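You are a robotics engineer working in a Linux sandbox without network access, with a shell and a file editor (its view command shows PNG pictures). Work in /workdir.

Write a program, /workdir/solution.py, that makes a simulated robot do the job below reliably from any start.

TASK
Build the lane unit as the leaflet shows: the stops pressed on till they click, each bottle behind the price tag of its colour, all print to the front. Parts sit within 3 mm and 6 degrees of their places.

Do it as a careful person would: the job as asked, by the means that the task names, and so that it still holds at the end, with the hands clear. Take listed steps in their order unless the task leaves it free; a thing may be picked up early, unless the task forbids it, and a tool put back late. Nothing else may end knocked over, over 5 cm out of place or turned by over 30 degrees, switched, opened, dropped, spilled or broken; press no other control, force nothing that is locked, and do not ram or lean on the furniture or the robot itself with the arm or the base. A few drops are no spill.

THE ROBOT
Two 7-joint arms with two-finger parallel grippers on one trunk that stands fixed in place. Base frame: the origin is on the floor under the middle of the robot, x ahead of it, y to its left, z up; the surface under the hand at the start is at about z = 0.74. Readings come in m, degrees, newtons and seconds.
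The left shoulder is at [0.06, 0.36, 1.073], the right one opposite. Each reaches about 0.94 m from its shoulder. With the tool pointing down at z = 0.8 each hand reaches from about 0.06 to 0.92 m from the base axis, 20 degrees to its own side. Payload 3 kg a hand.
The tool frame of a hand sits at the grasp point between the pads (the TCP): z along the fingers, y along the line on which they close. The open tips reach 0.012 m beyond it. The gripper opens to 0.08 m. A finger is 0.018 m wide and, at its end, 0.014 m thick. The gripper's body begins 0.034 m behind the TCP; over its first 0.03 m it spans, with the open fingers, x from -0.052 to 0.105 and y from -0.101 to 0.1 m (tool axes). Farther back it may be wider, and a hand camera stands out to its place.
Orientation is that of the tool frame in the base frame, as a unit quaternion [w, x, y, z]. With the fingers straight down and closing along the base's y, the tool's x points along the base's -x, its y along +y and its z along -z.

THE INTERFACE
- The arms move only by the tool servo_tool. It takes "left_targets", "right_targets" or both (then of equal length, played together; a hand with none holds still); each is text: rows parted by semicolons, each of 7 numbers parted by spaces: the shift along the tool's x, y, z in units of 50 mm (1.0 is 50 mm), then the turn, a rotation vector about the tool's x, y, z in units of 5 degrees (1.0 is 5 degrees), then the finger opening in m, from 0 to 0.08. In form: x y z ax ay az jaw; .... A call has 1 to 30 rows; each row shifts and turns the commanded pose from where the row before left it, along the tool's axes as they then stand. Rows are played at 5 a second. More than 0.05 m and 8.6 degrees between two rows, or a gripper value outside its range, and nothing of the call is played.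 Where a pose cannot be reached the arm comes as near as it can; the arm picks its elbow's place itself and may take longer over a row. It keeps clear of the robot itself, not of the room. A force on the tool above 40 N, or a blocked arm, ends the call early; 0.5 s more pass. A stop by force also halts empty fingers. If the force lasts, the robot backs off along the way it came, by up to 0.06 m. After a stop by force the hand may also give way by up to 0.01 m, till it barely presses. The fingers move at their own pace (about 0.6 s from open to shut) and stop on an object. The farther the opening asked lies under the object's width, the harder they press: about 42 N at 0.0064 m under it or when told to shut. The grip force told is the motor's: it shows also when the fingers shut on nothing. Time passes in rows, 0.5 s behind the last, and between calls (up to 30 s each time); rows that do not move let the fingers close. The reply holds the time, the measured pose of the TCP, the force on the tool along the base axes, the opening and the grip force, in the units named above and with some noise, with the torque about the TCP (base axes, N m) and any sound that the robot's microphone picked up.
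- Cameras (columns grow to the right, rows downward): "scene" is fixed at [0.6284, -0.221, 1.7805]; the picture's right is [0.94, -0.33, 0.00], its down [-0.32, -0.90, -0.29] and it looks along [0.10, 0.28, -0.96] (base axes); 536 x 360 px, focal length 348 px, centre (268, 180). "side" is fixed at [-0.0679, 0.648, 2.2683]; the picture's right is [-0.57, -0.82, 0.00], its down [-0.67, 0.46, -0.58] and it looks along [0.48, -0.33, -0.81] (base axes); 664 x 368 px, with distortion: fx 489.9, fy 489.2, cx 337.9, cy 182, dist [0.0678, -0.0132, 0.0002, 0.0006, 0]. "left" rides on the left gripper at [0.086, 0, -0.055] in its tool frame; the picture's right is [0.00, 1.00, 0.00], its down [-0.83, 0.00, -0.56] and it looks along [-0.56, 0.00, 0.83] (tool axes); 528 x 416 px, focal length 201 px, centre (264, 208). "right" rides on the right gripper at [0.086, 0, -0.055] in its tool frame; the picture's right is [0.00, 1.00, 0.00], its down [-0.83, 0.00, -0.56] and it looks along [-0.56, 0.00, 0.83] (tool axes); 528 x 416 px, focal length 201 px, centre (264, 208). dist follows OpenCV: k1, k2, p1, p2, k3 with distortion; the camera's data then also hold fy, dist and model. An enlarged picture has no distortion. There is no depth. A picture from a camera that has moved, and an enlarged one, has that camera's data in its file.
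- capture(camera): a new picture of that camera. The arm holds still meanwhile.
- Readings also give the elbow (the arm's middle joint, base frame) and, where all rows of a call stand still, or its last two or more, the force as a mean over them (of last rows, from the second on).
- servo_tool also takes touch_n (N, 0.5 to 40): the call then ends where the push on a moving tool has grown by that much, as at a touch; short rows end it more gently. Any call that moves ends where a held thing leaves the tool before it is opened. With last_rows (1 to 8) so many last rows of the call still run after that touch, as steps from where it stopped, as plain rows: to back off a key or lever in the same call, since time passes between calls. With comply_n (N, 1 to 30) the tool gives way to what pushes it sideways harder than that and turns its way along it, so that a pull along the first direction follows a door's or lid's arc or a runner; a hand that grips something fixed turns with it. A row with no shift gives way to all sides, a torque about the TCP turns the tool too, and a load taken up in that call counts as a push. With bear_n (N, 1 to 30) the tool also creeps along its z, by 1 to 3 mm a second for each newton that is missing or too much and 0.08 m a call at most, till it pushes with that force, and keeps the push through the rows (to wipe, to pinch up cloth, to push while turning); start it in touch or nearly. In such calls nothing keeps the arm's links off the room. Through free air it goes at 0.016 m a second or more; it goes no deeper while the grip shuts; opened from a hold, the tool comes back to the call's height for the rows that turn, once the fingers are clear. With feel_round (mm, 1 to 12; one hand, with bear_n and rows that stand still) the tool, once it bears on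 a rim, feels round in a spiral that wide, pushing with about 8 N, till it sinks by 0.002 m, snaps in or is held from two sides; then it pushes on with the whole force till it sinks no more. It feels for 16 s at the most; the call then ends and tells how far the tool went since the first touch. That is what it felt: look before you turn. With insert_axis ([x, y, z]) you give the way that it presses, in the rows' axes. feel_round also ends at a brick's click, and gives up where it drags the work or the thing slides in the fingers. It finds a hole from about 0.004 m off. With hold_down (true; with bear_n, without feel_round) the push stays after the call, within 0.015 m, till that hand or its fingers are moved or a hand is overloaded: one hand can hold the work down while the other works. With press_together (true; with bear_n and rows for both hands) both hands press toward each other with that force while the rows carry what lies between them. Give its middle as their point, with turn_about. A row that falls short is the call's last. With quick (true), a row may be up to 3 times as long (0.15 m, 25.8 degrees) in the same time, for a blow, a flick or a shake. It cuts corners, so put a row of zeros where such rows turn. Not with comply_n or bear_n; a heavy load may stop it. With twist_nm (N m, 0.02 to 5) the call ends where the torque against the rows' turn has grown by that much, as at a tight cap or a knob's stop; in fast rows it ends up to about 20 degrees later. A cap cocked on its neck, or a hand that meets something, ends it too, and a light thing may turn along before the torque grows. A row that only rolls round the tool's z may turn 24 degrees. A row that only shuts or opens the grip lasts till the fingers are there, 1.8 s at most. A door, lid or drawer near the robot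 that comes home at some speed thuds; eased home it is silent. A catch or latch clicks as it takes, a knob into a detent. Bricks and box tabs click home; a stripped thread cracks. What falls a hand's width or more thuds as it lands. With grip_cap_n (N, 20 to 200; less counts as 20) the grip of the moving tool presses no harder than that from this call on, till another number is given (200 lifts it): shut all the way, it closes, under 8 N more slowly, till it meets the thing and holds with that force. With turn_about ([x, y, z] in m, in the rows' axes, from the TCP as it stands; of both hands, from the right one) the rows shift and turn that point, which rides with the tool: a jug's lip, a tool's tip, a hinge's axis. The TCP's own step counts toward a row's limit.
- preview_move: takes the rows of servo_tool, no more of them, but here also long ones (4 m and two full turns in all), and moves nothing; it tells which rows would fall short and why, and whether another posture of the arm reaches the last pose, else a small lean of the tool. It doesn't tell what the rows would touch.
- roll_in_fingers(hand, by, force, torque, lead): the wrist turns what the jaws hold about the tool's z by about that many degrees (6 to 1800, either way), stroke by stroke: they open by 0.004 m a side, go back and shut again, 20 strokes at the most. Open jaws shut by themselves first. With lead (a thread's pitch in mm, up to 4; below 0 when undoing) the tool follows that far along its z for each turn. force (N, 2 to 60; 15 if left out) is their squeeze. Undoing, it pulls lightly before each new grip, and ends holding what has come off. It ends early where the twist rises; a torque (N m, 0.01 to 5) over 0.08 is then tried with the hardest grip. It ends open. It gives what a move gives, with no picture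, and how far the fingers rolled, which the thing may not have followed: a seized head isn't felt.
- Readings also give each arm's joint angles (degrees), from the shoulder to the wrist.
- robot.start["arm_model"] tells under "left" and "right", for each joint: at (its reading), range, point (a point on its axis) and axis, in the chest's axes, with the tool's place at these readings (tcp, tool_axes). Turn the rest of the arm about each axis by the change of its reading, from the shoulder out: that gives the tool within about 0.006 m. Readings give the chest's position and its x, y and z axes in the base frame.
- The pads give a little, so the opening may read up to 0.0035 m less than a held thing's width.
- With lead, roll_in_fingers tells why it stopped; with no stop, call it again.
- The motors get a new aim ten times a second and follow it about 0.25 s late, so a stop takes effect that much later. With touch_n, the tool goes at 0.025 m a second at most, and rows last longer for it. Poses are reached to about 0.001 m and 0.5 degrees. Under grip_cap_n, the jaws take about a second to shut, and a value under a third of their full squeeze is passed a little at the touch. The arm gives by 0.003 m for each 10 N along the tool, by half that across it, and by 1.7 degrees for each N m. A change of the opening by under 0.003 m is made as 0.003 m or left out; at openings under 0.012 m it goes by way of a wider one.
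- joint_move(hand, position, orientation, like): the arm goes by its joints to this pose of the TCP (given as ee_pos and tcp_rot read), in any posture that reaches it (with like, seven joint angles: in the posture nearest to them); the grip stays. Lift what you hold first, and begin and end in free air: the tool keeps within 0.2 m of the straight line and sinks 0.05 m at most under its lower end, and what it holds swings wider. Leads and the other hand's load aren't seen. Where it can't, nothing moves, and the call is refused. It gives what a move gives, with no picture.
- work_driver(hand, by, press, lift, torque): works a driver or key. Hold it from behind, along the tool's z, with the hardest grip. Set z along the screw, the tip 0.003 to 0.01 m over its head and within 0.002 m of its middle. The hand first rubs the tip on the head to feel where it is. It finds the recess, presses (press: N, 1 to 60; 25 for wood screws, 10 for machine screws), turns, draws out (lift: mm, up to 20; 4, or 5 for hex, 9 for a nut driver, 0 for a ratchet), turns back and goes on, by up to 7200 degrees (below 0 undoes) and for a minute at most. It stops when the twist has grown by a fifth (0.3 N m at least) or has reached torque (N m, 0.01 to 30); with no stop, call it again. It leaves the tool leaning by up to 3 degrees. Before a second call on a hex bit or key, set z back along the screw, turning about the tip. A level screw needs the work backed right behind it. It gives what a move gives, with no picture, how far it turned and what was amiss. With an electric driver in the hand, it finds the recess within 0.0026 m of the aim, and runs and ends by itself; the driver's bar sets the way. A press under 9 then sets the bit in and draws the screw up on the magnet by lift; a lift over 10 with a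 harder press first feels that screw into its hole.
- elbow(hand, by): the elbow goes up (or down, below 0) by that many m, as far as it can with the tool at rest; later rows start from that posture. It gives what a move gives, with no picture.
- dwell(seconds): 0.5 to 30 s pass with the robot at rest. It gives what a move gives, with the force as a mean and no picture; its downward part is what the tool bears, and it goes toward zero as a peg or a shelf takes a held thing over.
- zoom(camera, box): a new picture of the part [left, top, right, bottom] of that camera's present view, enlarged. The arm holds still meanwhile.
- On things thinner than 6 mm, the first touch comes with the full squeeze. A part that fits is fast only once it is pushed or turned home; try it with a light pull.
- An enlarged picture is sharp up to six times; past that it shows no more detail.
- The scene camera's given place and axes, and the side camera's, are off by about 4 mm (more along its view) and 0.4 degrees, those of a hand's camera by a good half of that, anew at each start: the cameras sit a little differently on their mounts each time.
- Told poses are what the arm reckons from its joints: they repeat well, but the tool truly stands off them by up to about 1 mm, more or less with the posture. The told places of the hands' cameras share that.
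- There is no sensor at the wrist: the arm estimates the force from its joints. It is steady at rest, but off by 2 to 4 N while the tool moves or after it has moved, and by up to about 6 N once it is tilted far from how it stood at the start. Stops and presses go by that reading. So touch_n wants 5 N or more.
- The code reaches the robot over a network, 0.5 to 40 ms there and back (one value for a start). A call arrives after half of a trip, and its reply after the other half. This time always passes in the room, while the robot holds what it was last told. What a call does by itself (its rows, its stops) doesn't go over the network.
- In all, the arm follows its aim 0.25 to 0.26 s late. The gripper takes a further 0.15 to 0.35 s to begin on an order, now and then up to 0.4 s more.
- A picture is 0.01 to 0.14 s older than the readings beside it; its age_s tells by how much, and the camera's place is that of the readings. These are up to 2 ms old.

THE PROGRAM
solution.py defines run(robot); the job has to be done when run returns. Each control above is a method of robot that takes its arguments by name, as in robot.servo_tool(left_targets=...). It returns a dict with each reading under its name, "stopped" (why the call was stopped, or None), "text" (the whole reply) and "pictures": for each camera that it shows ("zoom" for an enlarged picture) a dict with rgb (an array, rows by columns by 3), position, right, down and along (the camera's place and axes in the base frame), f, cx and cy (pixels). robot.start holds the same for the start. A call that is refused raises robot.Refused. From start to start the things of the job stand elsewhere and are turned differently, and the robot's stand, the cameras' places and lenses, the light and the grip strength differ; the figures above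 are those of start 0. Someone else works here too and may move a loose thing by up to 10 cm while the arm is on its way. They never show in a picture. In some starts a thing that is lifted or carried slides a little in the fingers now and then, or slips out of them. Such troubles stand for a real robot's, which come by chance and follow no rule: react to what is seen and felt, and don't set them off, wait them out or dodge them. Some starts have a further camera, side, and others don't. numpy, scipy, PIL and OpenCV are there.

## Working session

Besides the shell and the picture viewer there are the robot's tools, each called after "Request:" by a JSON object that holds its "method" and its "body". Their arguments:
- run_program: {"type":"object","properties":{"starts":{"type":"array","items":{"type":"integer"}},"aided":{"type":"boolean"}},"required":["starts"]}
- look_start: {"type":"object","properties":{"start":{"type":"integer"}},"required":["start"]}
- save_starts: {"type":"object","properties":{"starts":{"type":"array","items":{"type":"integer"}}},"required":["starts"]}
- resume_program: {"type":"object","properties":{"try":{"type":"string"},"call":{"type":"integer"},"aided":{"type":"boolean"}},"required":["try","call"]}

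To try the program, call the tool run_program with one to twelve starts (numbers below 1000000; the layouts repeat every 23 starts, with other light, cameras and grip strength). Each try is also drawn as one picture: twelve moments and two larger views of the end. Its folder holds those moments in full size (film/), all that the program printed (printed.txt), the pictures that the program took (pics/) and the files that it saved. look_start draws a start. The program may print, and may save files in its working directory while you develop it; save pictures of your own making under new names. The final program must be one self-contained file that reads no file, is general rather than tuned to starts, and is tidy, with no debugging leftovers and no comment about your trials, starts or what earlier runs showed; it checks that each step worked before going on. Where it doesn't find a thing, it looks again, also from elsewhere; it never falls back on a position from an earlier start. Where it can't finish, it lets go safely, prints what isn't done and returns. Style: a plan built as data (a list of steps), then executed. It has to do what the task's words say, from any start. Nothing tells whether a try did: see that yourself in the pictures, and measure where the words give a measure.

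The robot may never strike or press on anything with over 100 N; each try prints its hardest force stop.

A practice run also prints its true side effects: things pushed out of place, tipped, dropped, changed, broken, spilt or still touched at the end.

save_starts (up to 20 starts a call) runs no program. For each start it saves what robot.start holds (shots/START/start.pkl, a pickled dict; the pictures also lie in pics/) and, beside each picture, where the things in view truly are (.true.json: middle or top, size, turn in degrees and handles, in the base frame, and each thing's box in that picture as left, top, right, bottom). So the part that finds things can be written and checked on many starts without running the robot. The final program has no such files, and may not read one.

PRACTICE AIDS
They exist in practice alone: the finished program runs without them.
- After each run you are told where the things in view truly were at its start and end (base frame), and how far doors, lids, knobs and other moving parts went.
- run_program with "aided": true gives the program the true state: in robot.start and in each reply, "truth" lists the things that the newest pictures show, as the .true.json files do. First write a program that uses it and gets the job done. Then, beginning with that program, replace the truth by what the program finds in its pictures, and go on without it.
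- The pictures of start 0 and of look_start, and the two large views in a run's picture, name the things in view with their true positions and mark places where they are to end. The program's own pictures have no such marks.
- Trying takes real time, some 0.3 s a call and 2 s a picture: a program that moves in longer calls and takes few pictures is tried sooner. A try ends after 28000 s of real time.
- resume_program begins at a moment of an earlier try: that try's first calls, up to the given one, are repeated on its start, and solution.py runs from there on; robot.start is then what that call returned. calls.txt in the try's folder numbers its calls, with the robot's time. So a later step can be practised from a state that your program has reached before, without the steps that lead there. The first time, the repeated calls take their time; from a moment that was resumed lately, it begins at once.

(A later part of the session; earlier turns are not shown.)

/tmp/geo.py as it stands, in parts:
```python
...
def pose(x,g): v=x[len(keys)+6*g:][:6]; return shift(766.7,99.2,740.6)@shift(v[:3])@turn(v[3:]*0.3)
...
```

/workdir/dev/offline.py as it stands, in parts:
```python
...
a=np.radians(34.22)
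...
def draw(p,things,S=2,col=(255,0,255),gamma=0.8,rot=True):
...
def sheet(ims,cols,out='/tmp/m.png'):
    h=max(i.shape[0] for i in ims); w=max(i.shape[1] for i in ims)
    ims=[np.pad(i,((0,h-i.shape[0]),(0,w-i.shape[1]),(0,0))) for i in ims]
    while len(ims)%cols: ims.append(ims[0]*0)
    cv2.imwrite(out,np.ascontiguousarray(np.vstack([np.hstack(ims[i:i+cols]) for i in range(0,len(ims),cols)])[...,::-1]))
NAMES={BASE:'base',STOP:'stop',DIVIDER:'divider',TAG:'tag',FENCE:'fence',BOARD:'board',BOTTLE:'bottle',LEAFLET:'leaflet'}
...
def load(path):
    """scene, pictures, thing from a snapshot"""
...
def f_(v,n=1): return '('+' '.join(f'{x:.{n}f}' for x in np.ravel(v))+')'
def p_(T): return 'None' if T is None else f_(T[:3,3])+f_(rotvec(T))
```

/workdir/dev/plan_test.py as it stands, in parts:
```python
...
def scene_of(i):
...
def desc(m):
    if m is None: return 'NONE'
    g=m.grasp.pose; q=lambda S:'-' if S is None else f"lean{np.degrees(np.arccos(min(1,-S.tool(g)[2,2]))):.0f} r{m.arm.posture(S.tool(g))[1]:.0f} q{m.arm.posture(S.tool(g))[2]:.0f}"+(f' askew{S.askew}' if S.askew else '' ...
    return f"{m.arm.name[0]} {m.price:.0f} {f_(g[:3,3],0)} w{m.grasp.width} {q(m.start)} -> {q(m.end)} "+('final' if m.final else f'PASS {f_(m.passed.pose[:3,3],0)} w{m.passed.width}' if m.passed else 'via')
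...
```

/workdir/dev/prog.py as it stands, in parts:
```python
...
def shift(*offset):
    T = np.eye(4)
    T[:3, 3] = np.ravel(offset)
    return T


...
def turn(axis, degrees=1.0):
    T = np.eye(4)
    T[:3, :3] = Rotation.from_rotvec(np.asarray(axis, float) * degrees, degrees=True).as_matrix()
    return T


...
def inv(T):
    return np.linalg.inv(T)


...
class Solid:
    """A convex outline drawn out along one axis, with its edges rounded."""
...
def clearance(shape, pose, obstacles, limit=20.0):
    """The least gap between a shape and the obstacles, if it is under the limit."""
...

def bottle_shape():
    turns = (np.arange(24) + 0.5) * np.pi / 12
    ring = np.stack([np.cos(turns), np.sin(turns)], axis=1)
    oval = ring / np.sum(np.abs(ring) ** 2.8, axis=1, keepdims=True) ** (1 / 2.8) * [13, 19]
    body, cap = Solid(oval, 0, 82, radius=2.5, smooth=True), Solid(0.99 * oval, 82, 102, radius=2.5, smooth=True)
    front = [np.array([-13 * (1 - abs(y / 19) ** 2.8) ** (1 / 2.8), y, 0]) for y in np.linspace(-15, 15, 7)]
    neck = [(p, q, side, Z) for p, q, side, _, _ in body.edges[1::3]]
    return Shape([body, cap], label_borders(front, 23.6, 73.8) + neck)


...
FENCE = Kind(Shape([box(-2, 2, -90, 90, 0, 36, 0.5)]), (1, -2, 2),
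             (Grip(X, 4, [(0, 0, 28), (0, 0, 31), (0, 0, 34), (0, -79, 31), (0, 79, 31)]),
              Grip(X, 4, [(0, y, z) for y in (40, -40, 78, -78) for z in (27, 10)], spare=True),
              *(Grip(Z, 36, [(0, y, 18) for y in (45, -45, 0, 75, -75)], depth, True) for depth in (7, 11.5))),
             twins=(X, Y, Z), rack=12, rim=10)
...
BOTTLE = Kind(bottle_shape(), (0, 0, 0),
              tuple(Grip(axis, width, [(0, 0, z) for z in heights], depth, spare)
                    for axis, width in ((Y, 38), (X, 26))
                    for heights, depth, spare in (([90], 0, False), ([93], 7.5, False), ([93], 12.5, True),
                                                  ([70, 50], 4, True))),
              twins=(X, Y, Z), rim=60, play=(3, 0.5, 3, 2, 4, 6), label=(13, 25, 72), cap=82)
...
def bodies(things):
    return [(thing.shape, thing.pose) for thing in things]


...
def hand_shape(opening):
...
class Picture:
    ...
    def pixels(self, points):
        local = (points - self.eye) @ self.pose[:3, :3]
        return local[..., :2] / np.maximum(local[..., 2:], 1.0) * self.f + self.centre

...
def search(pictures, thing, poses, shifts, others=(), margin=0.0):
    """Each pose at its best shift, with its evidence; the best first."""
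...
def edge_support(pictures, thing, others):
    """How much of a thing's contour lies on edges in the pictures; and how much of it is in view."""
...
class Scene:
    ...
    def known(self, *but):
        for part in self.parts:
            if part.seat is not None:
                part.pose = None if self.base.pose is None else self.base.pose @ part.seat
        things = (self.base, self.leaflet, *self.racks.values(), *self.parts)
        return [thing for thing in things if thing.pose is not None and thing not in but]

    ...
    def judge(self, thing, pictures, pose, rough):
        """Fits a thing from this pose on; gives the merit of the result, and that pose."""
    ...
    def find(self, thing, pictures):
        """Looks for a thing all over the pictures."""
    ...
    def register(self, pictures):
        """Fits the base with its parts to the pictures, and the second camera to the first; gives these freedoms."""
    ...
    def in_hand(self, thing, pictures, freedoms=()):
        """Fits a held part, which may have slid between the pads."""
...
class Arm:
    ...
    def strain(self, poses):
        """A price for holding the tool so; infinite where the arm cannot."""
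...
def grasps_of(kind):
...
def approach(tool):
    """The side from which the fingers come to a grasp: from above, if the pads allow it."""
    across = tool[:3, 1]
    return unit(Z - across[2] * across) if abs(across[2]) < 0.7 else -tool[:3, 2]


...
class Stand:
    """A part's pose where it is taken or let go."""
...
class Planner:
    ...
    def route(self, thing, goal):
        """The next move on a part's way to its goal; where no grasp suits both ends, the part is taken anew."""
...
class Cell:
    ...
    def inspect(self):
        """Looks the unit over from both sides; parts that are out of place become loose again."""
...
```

```bash
cd /workdir && W=200 dev/lg 015_start2 352 392 | sed 's/stops so far.*N//' ; W=200 dev/lg 015_start14 | awk '/===== green bottle/{f=1} /===== back board/{f=0} f' | grep -v "sits.*True\|preview\|register" | head -40
```

```text
[352]     l t=473.8 4  (802.3 408.6 820.2) F (-2.2 -0.1 -2.1) op 24.1 
[353]     l t=474.5 1  (802.3 408.6 822.9) F (-1.6 0.0 -2.3) op 24.1 
[354]     l t=477.0 10 {'touch_n': 7} (802.1 408.4 775.9) F (-0.9 0.8 -0.3) op 24.1 
[355]     l t=477.7 1  (802.4 408.9 777.7) F (-0.5 -0.2 -2.5) op 24.1 
[356]     l t=478.4 1  (802.1 408.6 776.6) F (-0.9 0.3 -1.7) op 24.1 
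[357]     l t=479.1 1  (803.6 408.3 777.6) F (0.0 0.4 -3.0) op 24.1 
[358]     l t=480.2 1  (802.6 408.1 777.5) F (-0.7 0.4 -2.6) op 3.8 
[359]     l t=482.8 10 {'touch_n': 18} (803.2 408.6 823.3) F (-0.7 0.0 -1.1) op 3.8 
[359]   felt False part on base (40.5 280.3 53.1)(-0.1 -0.3 0.2) from (39.1 280.4 6.6)(-0.0 0.0 -0.1)
[361]     l t=484.7 16  (742.7 334.9 924.2) F (-0.5 0.2 -2.2) op 0.0 stopped in row 6 (left hand): the held thing left the tool
[361] TROUBLE the part slipped out of the fingers
[361] ===== front fence 644s
[363]     l t=489.5 21  (708.0 307.3 949.6) F (-1.0 1.1 -0.4) op 0.0 
[366]     l t=493.1 15  (709.2 204.7 950.6) F (1.1 0.8 0.4) op 0.0 
[369]     l t=495.5 9  (684.7 257.4 949.1) F (-0.7 0.5 0.1) op 0.0 
[370] find fence/pale blue sup 0.84 e 0.87 len 9.3 (787.9 279.6 742.0)(0.2 -90.0 0.2)   6s TRUTH d(1.9 0.5 0.0) yaw -90.0 tilt 90
[370] ROUTE fence/pale blue left 114 (12 -75 18) w36 lean0 r649 q-77 -> lean75 r611 q-17 PASS (0 0 31) w4 1s
[372]     l t=505.8 15  (770.4 204.3 869.5) F (-1.7 -1.3 1.1) op 56.0 
[373] check fence/pale blue sup 0.61 e 0.56 len 2.2 moved (0.0 -0.0 0.0)(0.0 -0.0 0.0) TRUTH d(1.9 0.5 0.0) yaw -90.0 tilt 90
[374]     l t=507.6 5  (771.2 203.9 798.9) F (0.4 -0.6 0.4) op 56.0 
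[375]     l t=508.3 1  (769.7 205.3 798.1) F (0.7 0.5 0.5) op 56.0 
[376]     l t=510.8 10 {'touch_n': 7} (771.1 203.7 752.4) F (-0.5 1.3 4.5) op 56.0 
[377]     l t=511.8 1  (770.0 204.2 752.4) F (-2.3 2.8 2.7) op 34.7  (the readings ar
[378]     l t=512.6 10 {'touch_n': 18} (770.6 204.4 761.3) F (0.2 1.1 -0.1) op 0.0  | stopped in row 3 (left hand): the held thing left the tool
[378] TROUBLE the part slipped out of the fingers
[379]     l t=515.7 13 {'touch_n': 15} (770.8 204.1 821.2) F (-1.5 0.2 -0.8) op 0.0 
[379] ===== front fence 671s
[381]     l t=518.5 11  (745.8 330.8 950.4) F (-0.2 -0.1 -0.5) op 0.0 
[384]     l t=522.1 15  (745.8 228.3 949.2) F (0.9 1.5 0.6) op 0.0 
[387]     l t=524.5 9  (721.8 279.8 949.9) F (0.8 -0.7 -0.2) op 0.0 
[388] find fence/pale blue sup 0.86 e 0.83 len 9.3 (788.0 279.6 742.0)(0.4 -90.0 0.4)   5s TRUTH d(1.0 -0.6 0.0) yaw -89.0 tilt 90
[388] ROUTE fence/pale blue left 114 (12 -75 18) w36 lean0 r649 q-77 -> lean67 r555 q16 PASS (0 0 34) w4 1s
[390]     l t=534.6 16  (771.2 204.4 870.2) F (0.2 1.1 0.3) op 56.3 
[391] check fence/pale blue sup 0.69 e 0.59 len 2.2 moved (-0.0 0.0 0.0)(0.0 -0.0 -0.0) TRUTH d(1.0 -0.6 0.0) yaw -89.0 tilt 90
[392]     l t=536.3 5  (771.1 204.7 797.4) F (0.7 -0.2 -0.1) op 56.3 
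[445] ===== green bottle 829s
[445] ROUTE bottle/green right 77 (-0 7 96) w26 lean65 r713 q-82 -> lean65 r428 q77 via 3s
[450] check bottle/green sup 0.74 e 0.62 len 3.3 moved (0.3 -5.7 0.0)(-0.0 -0.0 3.1) TRUTH d(1.1 4.7 -0.0) yaw 48.0 tilt 0
[450] ROUTE bottle/green NONE 0s
[450] TROUBLE no grasp suits the part
[450] ===== green bottle 837s
[459] find bottle/green sup 0.66 e 0.55 len 16.7 (939.6 -151.8 739.7)(-0.1 -0.1 141.3)   6s TRUTH d(-1.4 0.2 -0.3) yaw 48.0 tilt 0
[459] ROUTE bottle/green right 76 (-0 7 96) w26 lean65 r713 q-82 -> lean65 r428 q77 via 2s
[464] check bottle/green sup 0.79 e 0.68 len 3.2 moved (0.8 -4.3 -0.0)(-0.0 -0.0 5.6) TRUTH d(0.7 4.0 -0.3) yaw 48.0 tilt 0
[464] ROUTE bottle/green NONE 0s
[464] TROUBLE no grasp suits the part
[464] ===== green bottle 857s
[473] find bottle/green sup 0.68 e 0.60 len 17.1 (940.5 -152.2 738.9)(-0.5 0.0 140.1)  ODD 5s TRUTH d(-0.8 -0.1 -1.1) yaw 48.0 tilt 0
[479] find bottle/green sup 0.70 e 0.59 len 12.3 (940.3 -151.5 738.6)(0.2 -0.3 139.4)  ODD 3s TRUTH d(-0.7 0.2 -1.4) yaw 48.0 tilt 0
[479] ROUTE bottle/green right 74 (-0 7 96) w26 lean65 r712 q-80 -> lean65 r428 q77 via 1s
[484] check bottle/green sup 0.82 e 0.80 len 3.4 moved (0.4 -4.6 0.9)(-1.7 0.1 -0.1) TRUTH d(1.0 2.9 -0.5) yaw 48.0 tilt 0
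[491]   felt False part on base (179.6 -196.3 44.4)(-0.8 -2.6 139.1) from (179.6 -196.6 0.5)(-0.7 -2.4 139.4)
[494] TROUBLE the part slipped out of the fingers
[494] ===== green bottle 894s
[503] find bottle/green sup 0.75 e 0.67 len 17.4 (635.6 -120.6 757.0)(-57.4 -81.8 76.0)  ODD 4s TRUTH d(-0.8 -0.5 -2.1) yaw -80.0 tilt 90
[512] find bottle/green sup 0.76 e 0.68 len 18.4 (635.8 -120.6 757.4)(-56.7 -82.2 75.2)  ODD 5s TRUTH d(-0.6 -0.4 -1.9) yaw -80.0 tilt 90
[512] ROUTE bottle/green right 45 (0 0 90) w26 lean6 r456 q6 -> lean90 r665 q67 via 2s
[515] check bottle/green sup 0.61 e 0.57 len 5.2 moved (-0.9 1.8 -1.0)(0.4 0.7 0.1) TRUTH d(0.4 -0.3 -3.4) yaw -80.0 tilt 90
[515] ROUTE bottle/green right 46 (-0 -6 97) w26 lean30 r390 q11 -> lean60 r617 q63 via 1s
[518] check bottle/green sup 0.57 e 0.51 len 5.1 moved (0.5 0.4 -2.5)(-0.2 -0.4 3.0) TRUTH d(2.8 0.5 -4.0) yaw -80.0 tilt 90
[527]   felt False part on base (-125.2 -169.3 61.3)(-59.1 -80.9 77.4) from (-124.3 -169.6 16.0)(-59.3 -80.9 77.5)
[530]   felt True part on base (-144.3 -169.0 -1.7)(0.2 0.3 39.7) from (-142.8 -170.7 30.9)(-0.3 -0.2 40.2)
[532] ROUTE bottle/green left 6 (0 0 90) w26 lean0 r649 q-10 -> lean0 r641 q-70 final 0s
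[537] check bottle/green sup 0.47 e 0.40 len 5.0 moved (0.3 -3.6 -0.0)(-0.0 -0.0 -3.4) TRUTH d(-0.3 0.2 -0.0) yaw -51.0 tilt 0
[541]   felt False part on base (-141.5 -172.2 45.6)(-0.0 0.0 36.3) from (-141.8 -171.6 0.9)(-0.0 0.0 36.3)
[546]   felt False part on base (-21.2 56.2 83.5)(-0.1 -0.1 0.0) from (-21.4 56.1 109.0)(-0.1 -0.1 0.0)
[549] in_hand bottle/green sup 0.73 e 0.72 len 9.6 slid (0.1 -0.4 -0.3)(0.4 -0.5 -1.4) on base (-22.0 56.0 83.3)(-0.7 0.3 1.3) 
[551]   felt False part on base (-21.2 56.1 77.6)(-0.1 0.2 -0.2) from (-20.4 55.7 83.5)(-0.0 0.1 0.3)
[552]   felt True part on base (-20.1 55.1 15.3)(0.3 -0.2 -0.2) from (-21.2 56.1 77.6)(-0.1 0.2 -0.2)
```

```bash
cd /workdir && cat > /tmp/t9.py <<'E'
import sys; sys.path.insert(0,'/workdir/dev')
from offline import *
ims=[]
def crop(p,t,S,size=420):
    uv=p.pixels(t.corners); c=(uv.min(0)+uv.max(0))/2; h=np.ptp(uv,axis=0).max()*0.58
    im=draw(p,[t],S=4,rot=False); c=c*4;h*=4
    M=np.array([[size/(2*h),0,size/2-c[0]*size/(2*h)],[0,size/(2*h),size/2-c[1]*size/(2*h)]])
    return cv2.warpAffine(im,M,(size,size),flags=cv2.INTER_AREA)[::-1,::-1]
S,pics,t=load('runs/015_start14/s464_check.pkl'); t.pose=shift(941,-152,740)@turn(Z,138); ims.append(crop(pics[0],t,S))
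S,pics,t=load('runs/015_start14/s479_find.pkl'); t.pose=shift(941,-152,740)@turn(Z,138); S.judge(t,pics,t.pose,False); ims+= [crop(p,t,S) for p in pics]
import glob
for f in ['runs/014_start3/s441_reg.pkl','runs/014_start3/s412_reg.pkl']:
    S,pics,t=load(f); fr=S.register(pics); S.in_hand(t,pics,fr); ims+=[crop(p,t,S) for p in pics]
sheet(ims,4)
E
python3 /tmp/t9.py
```

```text
(no output)
```

View /tmp/m.png

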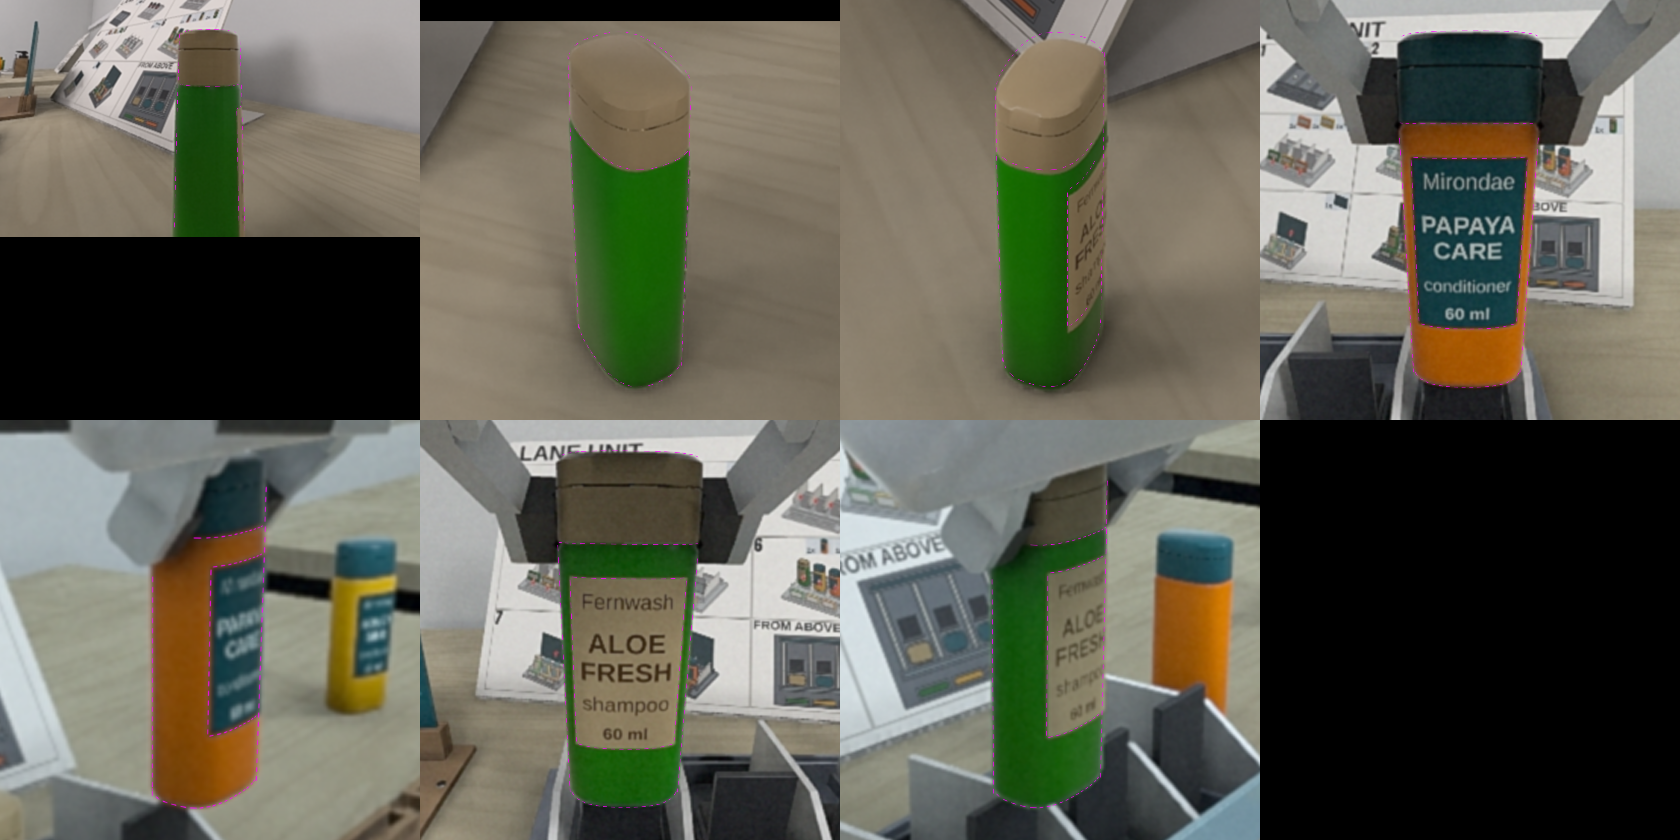

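```bash
cd /workdir && cat > /tmp/t10.py <<'E'
import sys; sys.path.insert(0,'/workdir/dev')
from offline import *
import glob,inspect
src=inspect.getsource(prog.bottle_shape)
cases=[]
for f in sorted(glob.glob('runs/015_start[05]/s*_sits[234].pkl')+glob.glob('runs/015_start14/s4[57]*_find.pkl')+glob.glob('runs/014_start3/s4*_sits[234].pkl')):
    S,pics,t=load(f)
    if t.kind is not BOTTLE: continue
    if t.seat is not None: S.known(); t.seat=None
    else: t.pose=shift(941,-152,740)@turn(Z,138)
    cases.append((S,pics,t,t.pose))
print(len(cases))
for r,h,k in [(2.5,102,.99),(4,102,.99),(5.5,102,.99),(7,102,.99),(4,101,.99),(5.5,101,.99),(5.5,102,.97),(5.5,102,1.0),(7,102.5,.99)]:
    ns=dict(vars(prog)); exec(src.replace("Solid(0.99 * oval, 82, 102, radius=2.5",f"Solid({k} * oval, 82, {h}, radius={r}"),ns); BOTTLE.shape=ns['bottle_shape']()
    v=[]
    for S,pics,t,p in cases:
        S.judge(t,pics,p,False); a,b=edge_support(pics,t,S.known(t)); v.append(a/b)
    print(r,h,k,np.mean(v).round(3))
E
python3 /tmp/t10.py; python3 - <<'E'
import re,glob,collections
st=collections.defaultdict(list)
rim=dict(stop=8.5,divider=16,tag=8,fence=10,bottle=60,board=16)
for f in sorted(glob.glob('/workdir/runs/01[45]_*/log.txt')):
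    k=None
    for l in open(f):
        m=re.search(r'ROUTE (\w+)/',l)
        if m: k=m.group(1)
        m=re.search(r'felt (True|False) part on base \(([-\d. ]+)\)\(.*from \(([-\d. ]+)\)',l)
        if m and k:
            z=float(m.group(2).split()[2])-14; z0=float(m.group(3).split()[2])-14
            if abs(z0-rim[k]-3)<1.6 and z<z0-0.5 and abs(float(m.group(2).split()[0]))<75: st[k].append(round(z,1))
for k,v in st.items(): print(k,len(v),'blocked:',[z for z in v if z>(2.5 if k!='stop' else 7)])
E
```

```text
18
2.5 102 0.99 0.605
4 102 0.99 0.602
5.5 102 0.99 0.585
7 102 0.99 0.571
4 101 0.99 0.582
5.5 101 0.99 0.567
5.5 102 0.97 0.57
5.5 102 1.0 0.588
7 102.5 0.99 0.579
stop 26 blocked: [11.7]
divider 32 blocked: [7.7, 9.0, 8.7, 14.5, 14.1, 13.7, 14.0, 8.2, 13.6]
tag 24 blocked: [6.6, 5.7, 5.1, 6.7, 6.6, 7.7, 7.9, 5.9]
fence 7 blocked: [6.6]
bottle 21 blocked: []
board 14 blocked: [12.2, 12.1, 12.2, 13.9]
```

```bash
cd /workdir && cat > /tmp/t11.py <<'E'
import sys; sys.path.insert(0,'/workdir/dev')
from plan_test import *
_,arms=scene_of(6)
S,pics,t=load('runs/015_start6/s375_find.pkl'); S.find(t,pics); print(p_(inv(S.base.pose)@t.pose))
P=Planner(S,arms)
others=S.known(t)
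for g in grasps_of(FENCE):
    if g.width==4 and abs(g.pose[2,2]+1)<1e-3 and g.pose[1,3]==0 and g.pose[0,1]>0:
        tool=t.pose@g.pose
        print(f_(g.pose[:3,3]),[round(float(a.strain(tool))) if a.strain(tool)<1e9 else None for a in arms],[(NAMES.get(o.kind,'rack'),round(c,1)) for o in others for c in [clearance(hand_shape(12),tool,bodies([o]),6)] if c<6], [round(clearance(hand_shape(12),shift(b*approach(tool))@tool,[(t.shape,t.pose)],1),1) for b in (12,30,60)])
print(desc(P.route(t,Stand(S.base.pose@shift(-41,0,14),(8,5)))))
E
python3 /tmp/t11.py
```

```text
(-41.8 0.5 13.3)(-0.1 5.7 -0.1)
(0.0 0.0 28.0) [None, None] [('base', np.float64(4.5)), ('tag', np.float64(3.3)), ('stop', np.float64(-2.3))] [1, 1, 1]
(0.0 0.0 31.0) [None, None] [('tag', np.float64(3.7)), ('stop', np.float64(-2.0))] [1, 1, 1]
(0.0 0.0 34.0) [None, None] [('tag', np.float64(4.0)), ('stop', np.float64(-2.9))] [1, 1, 1]
NONE
```

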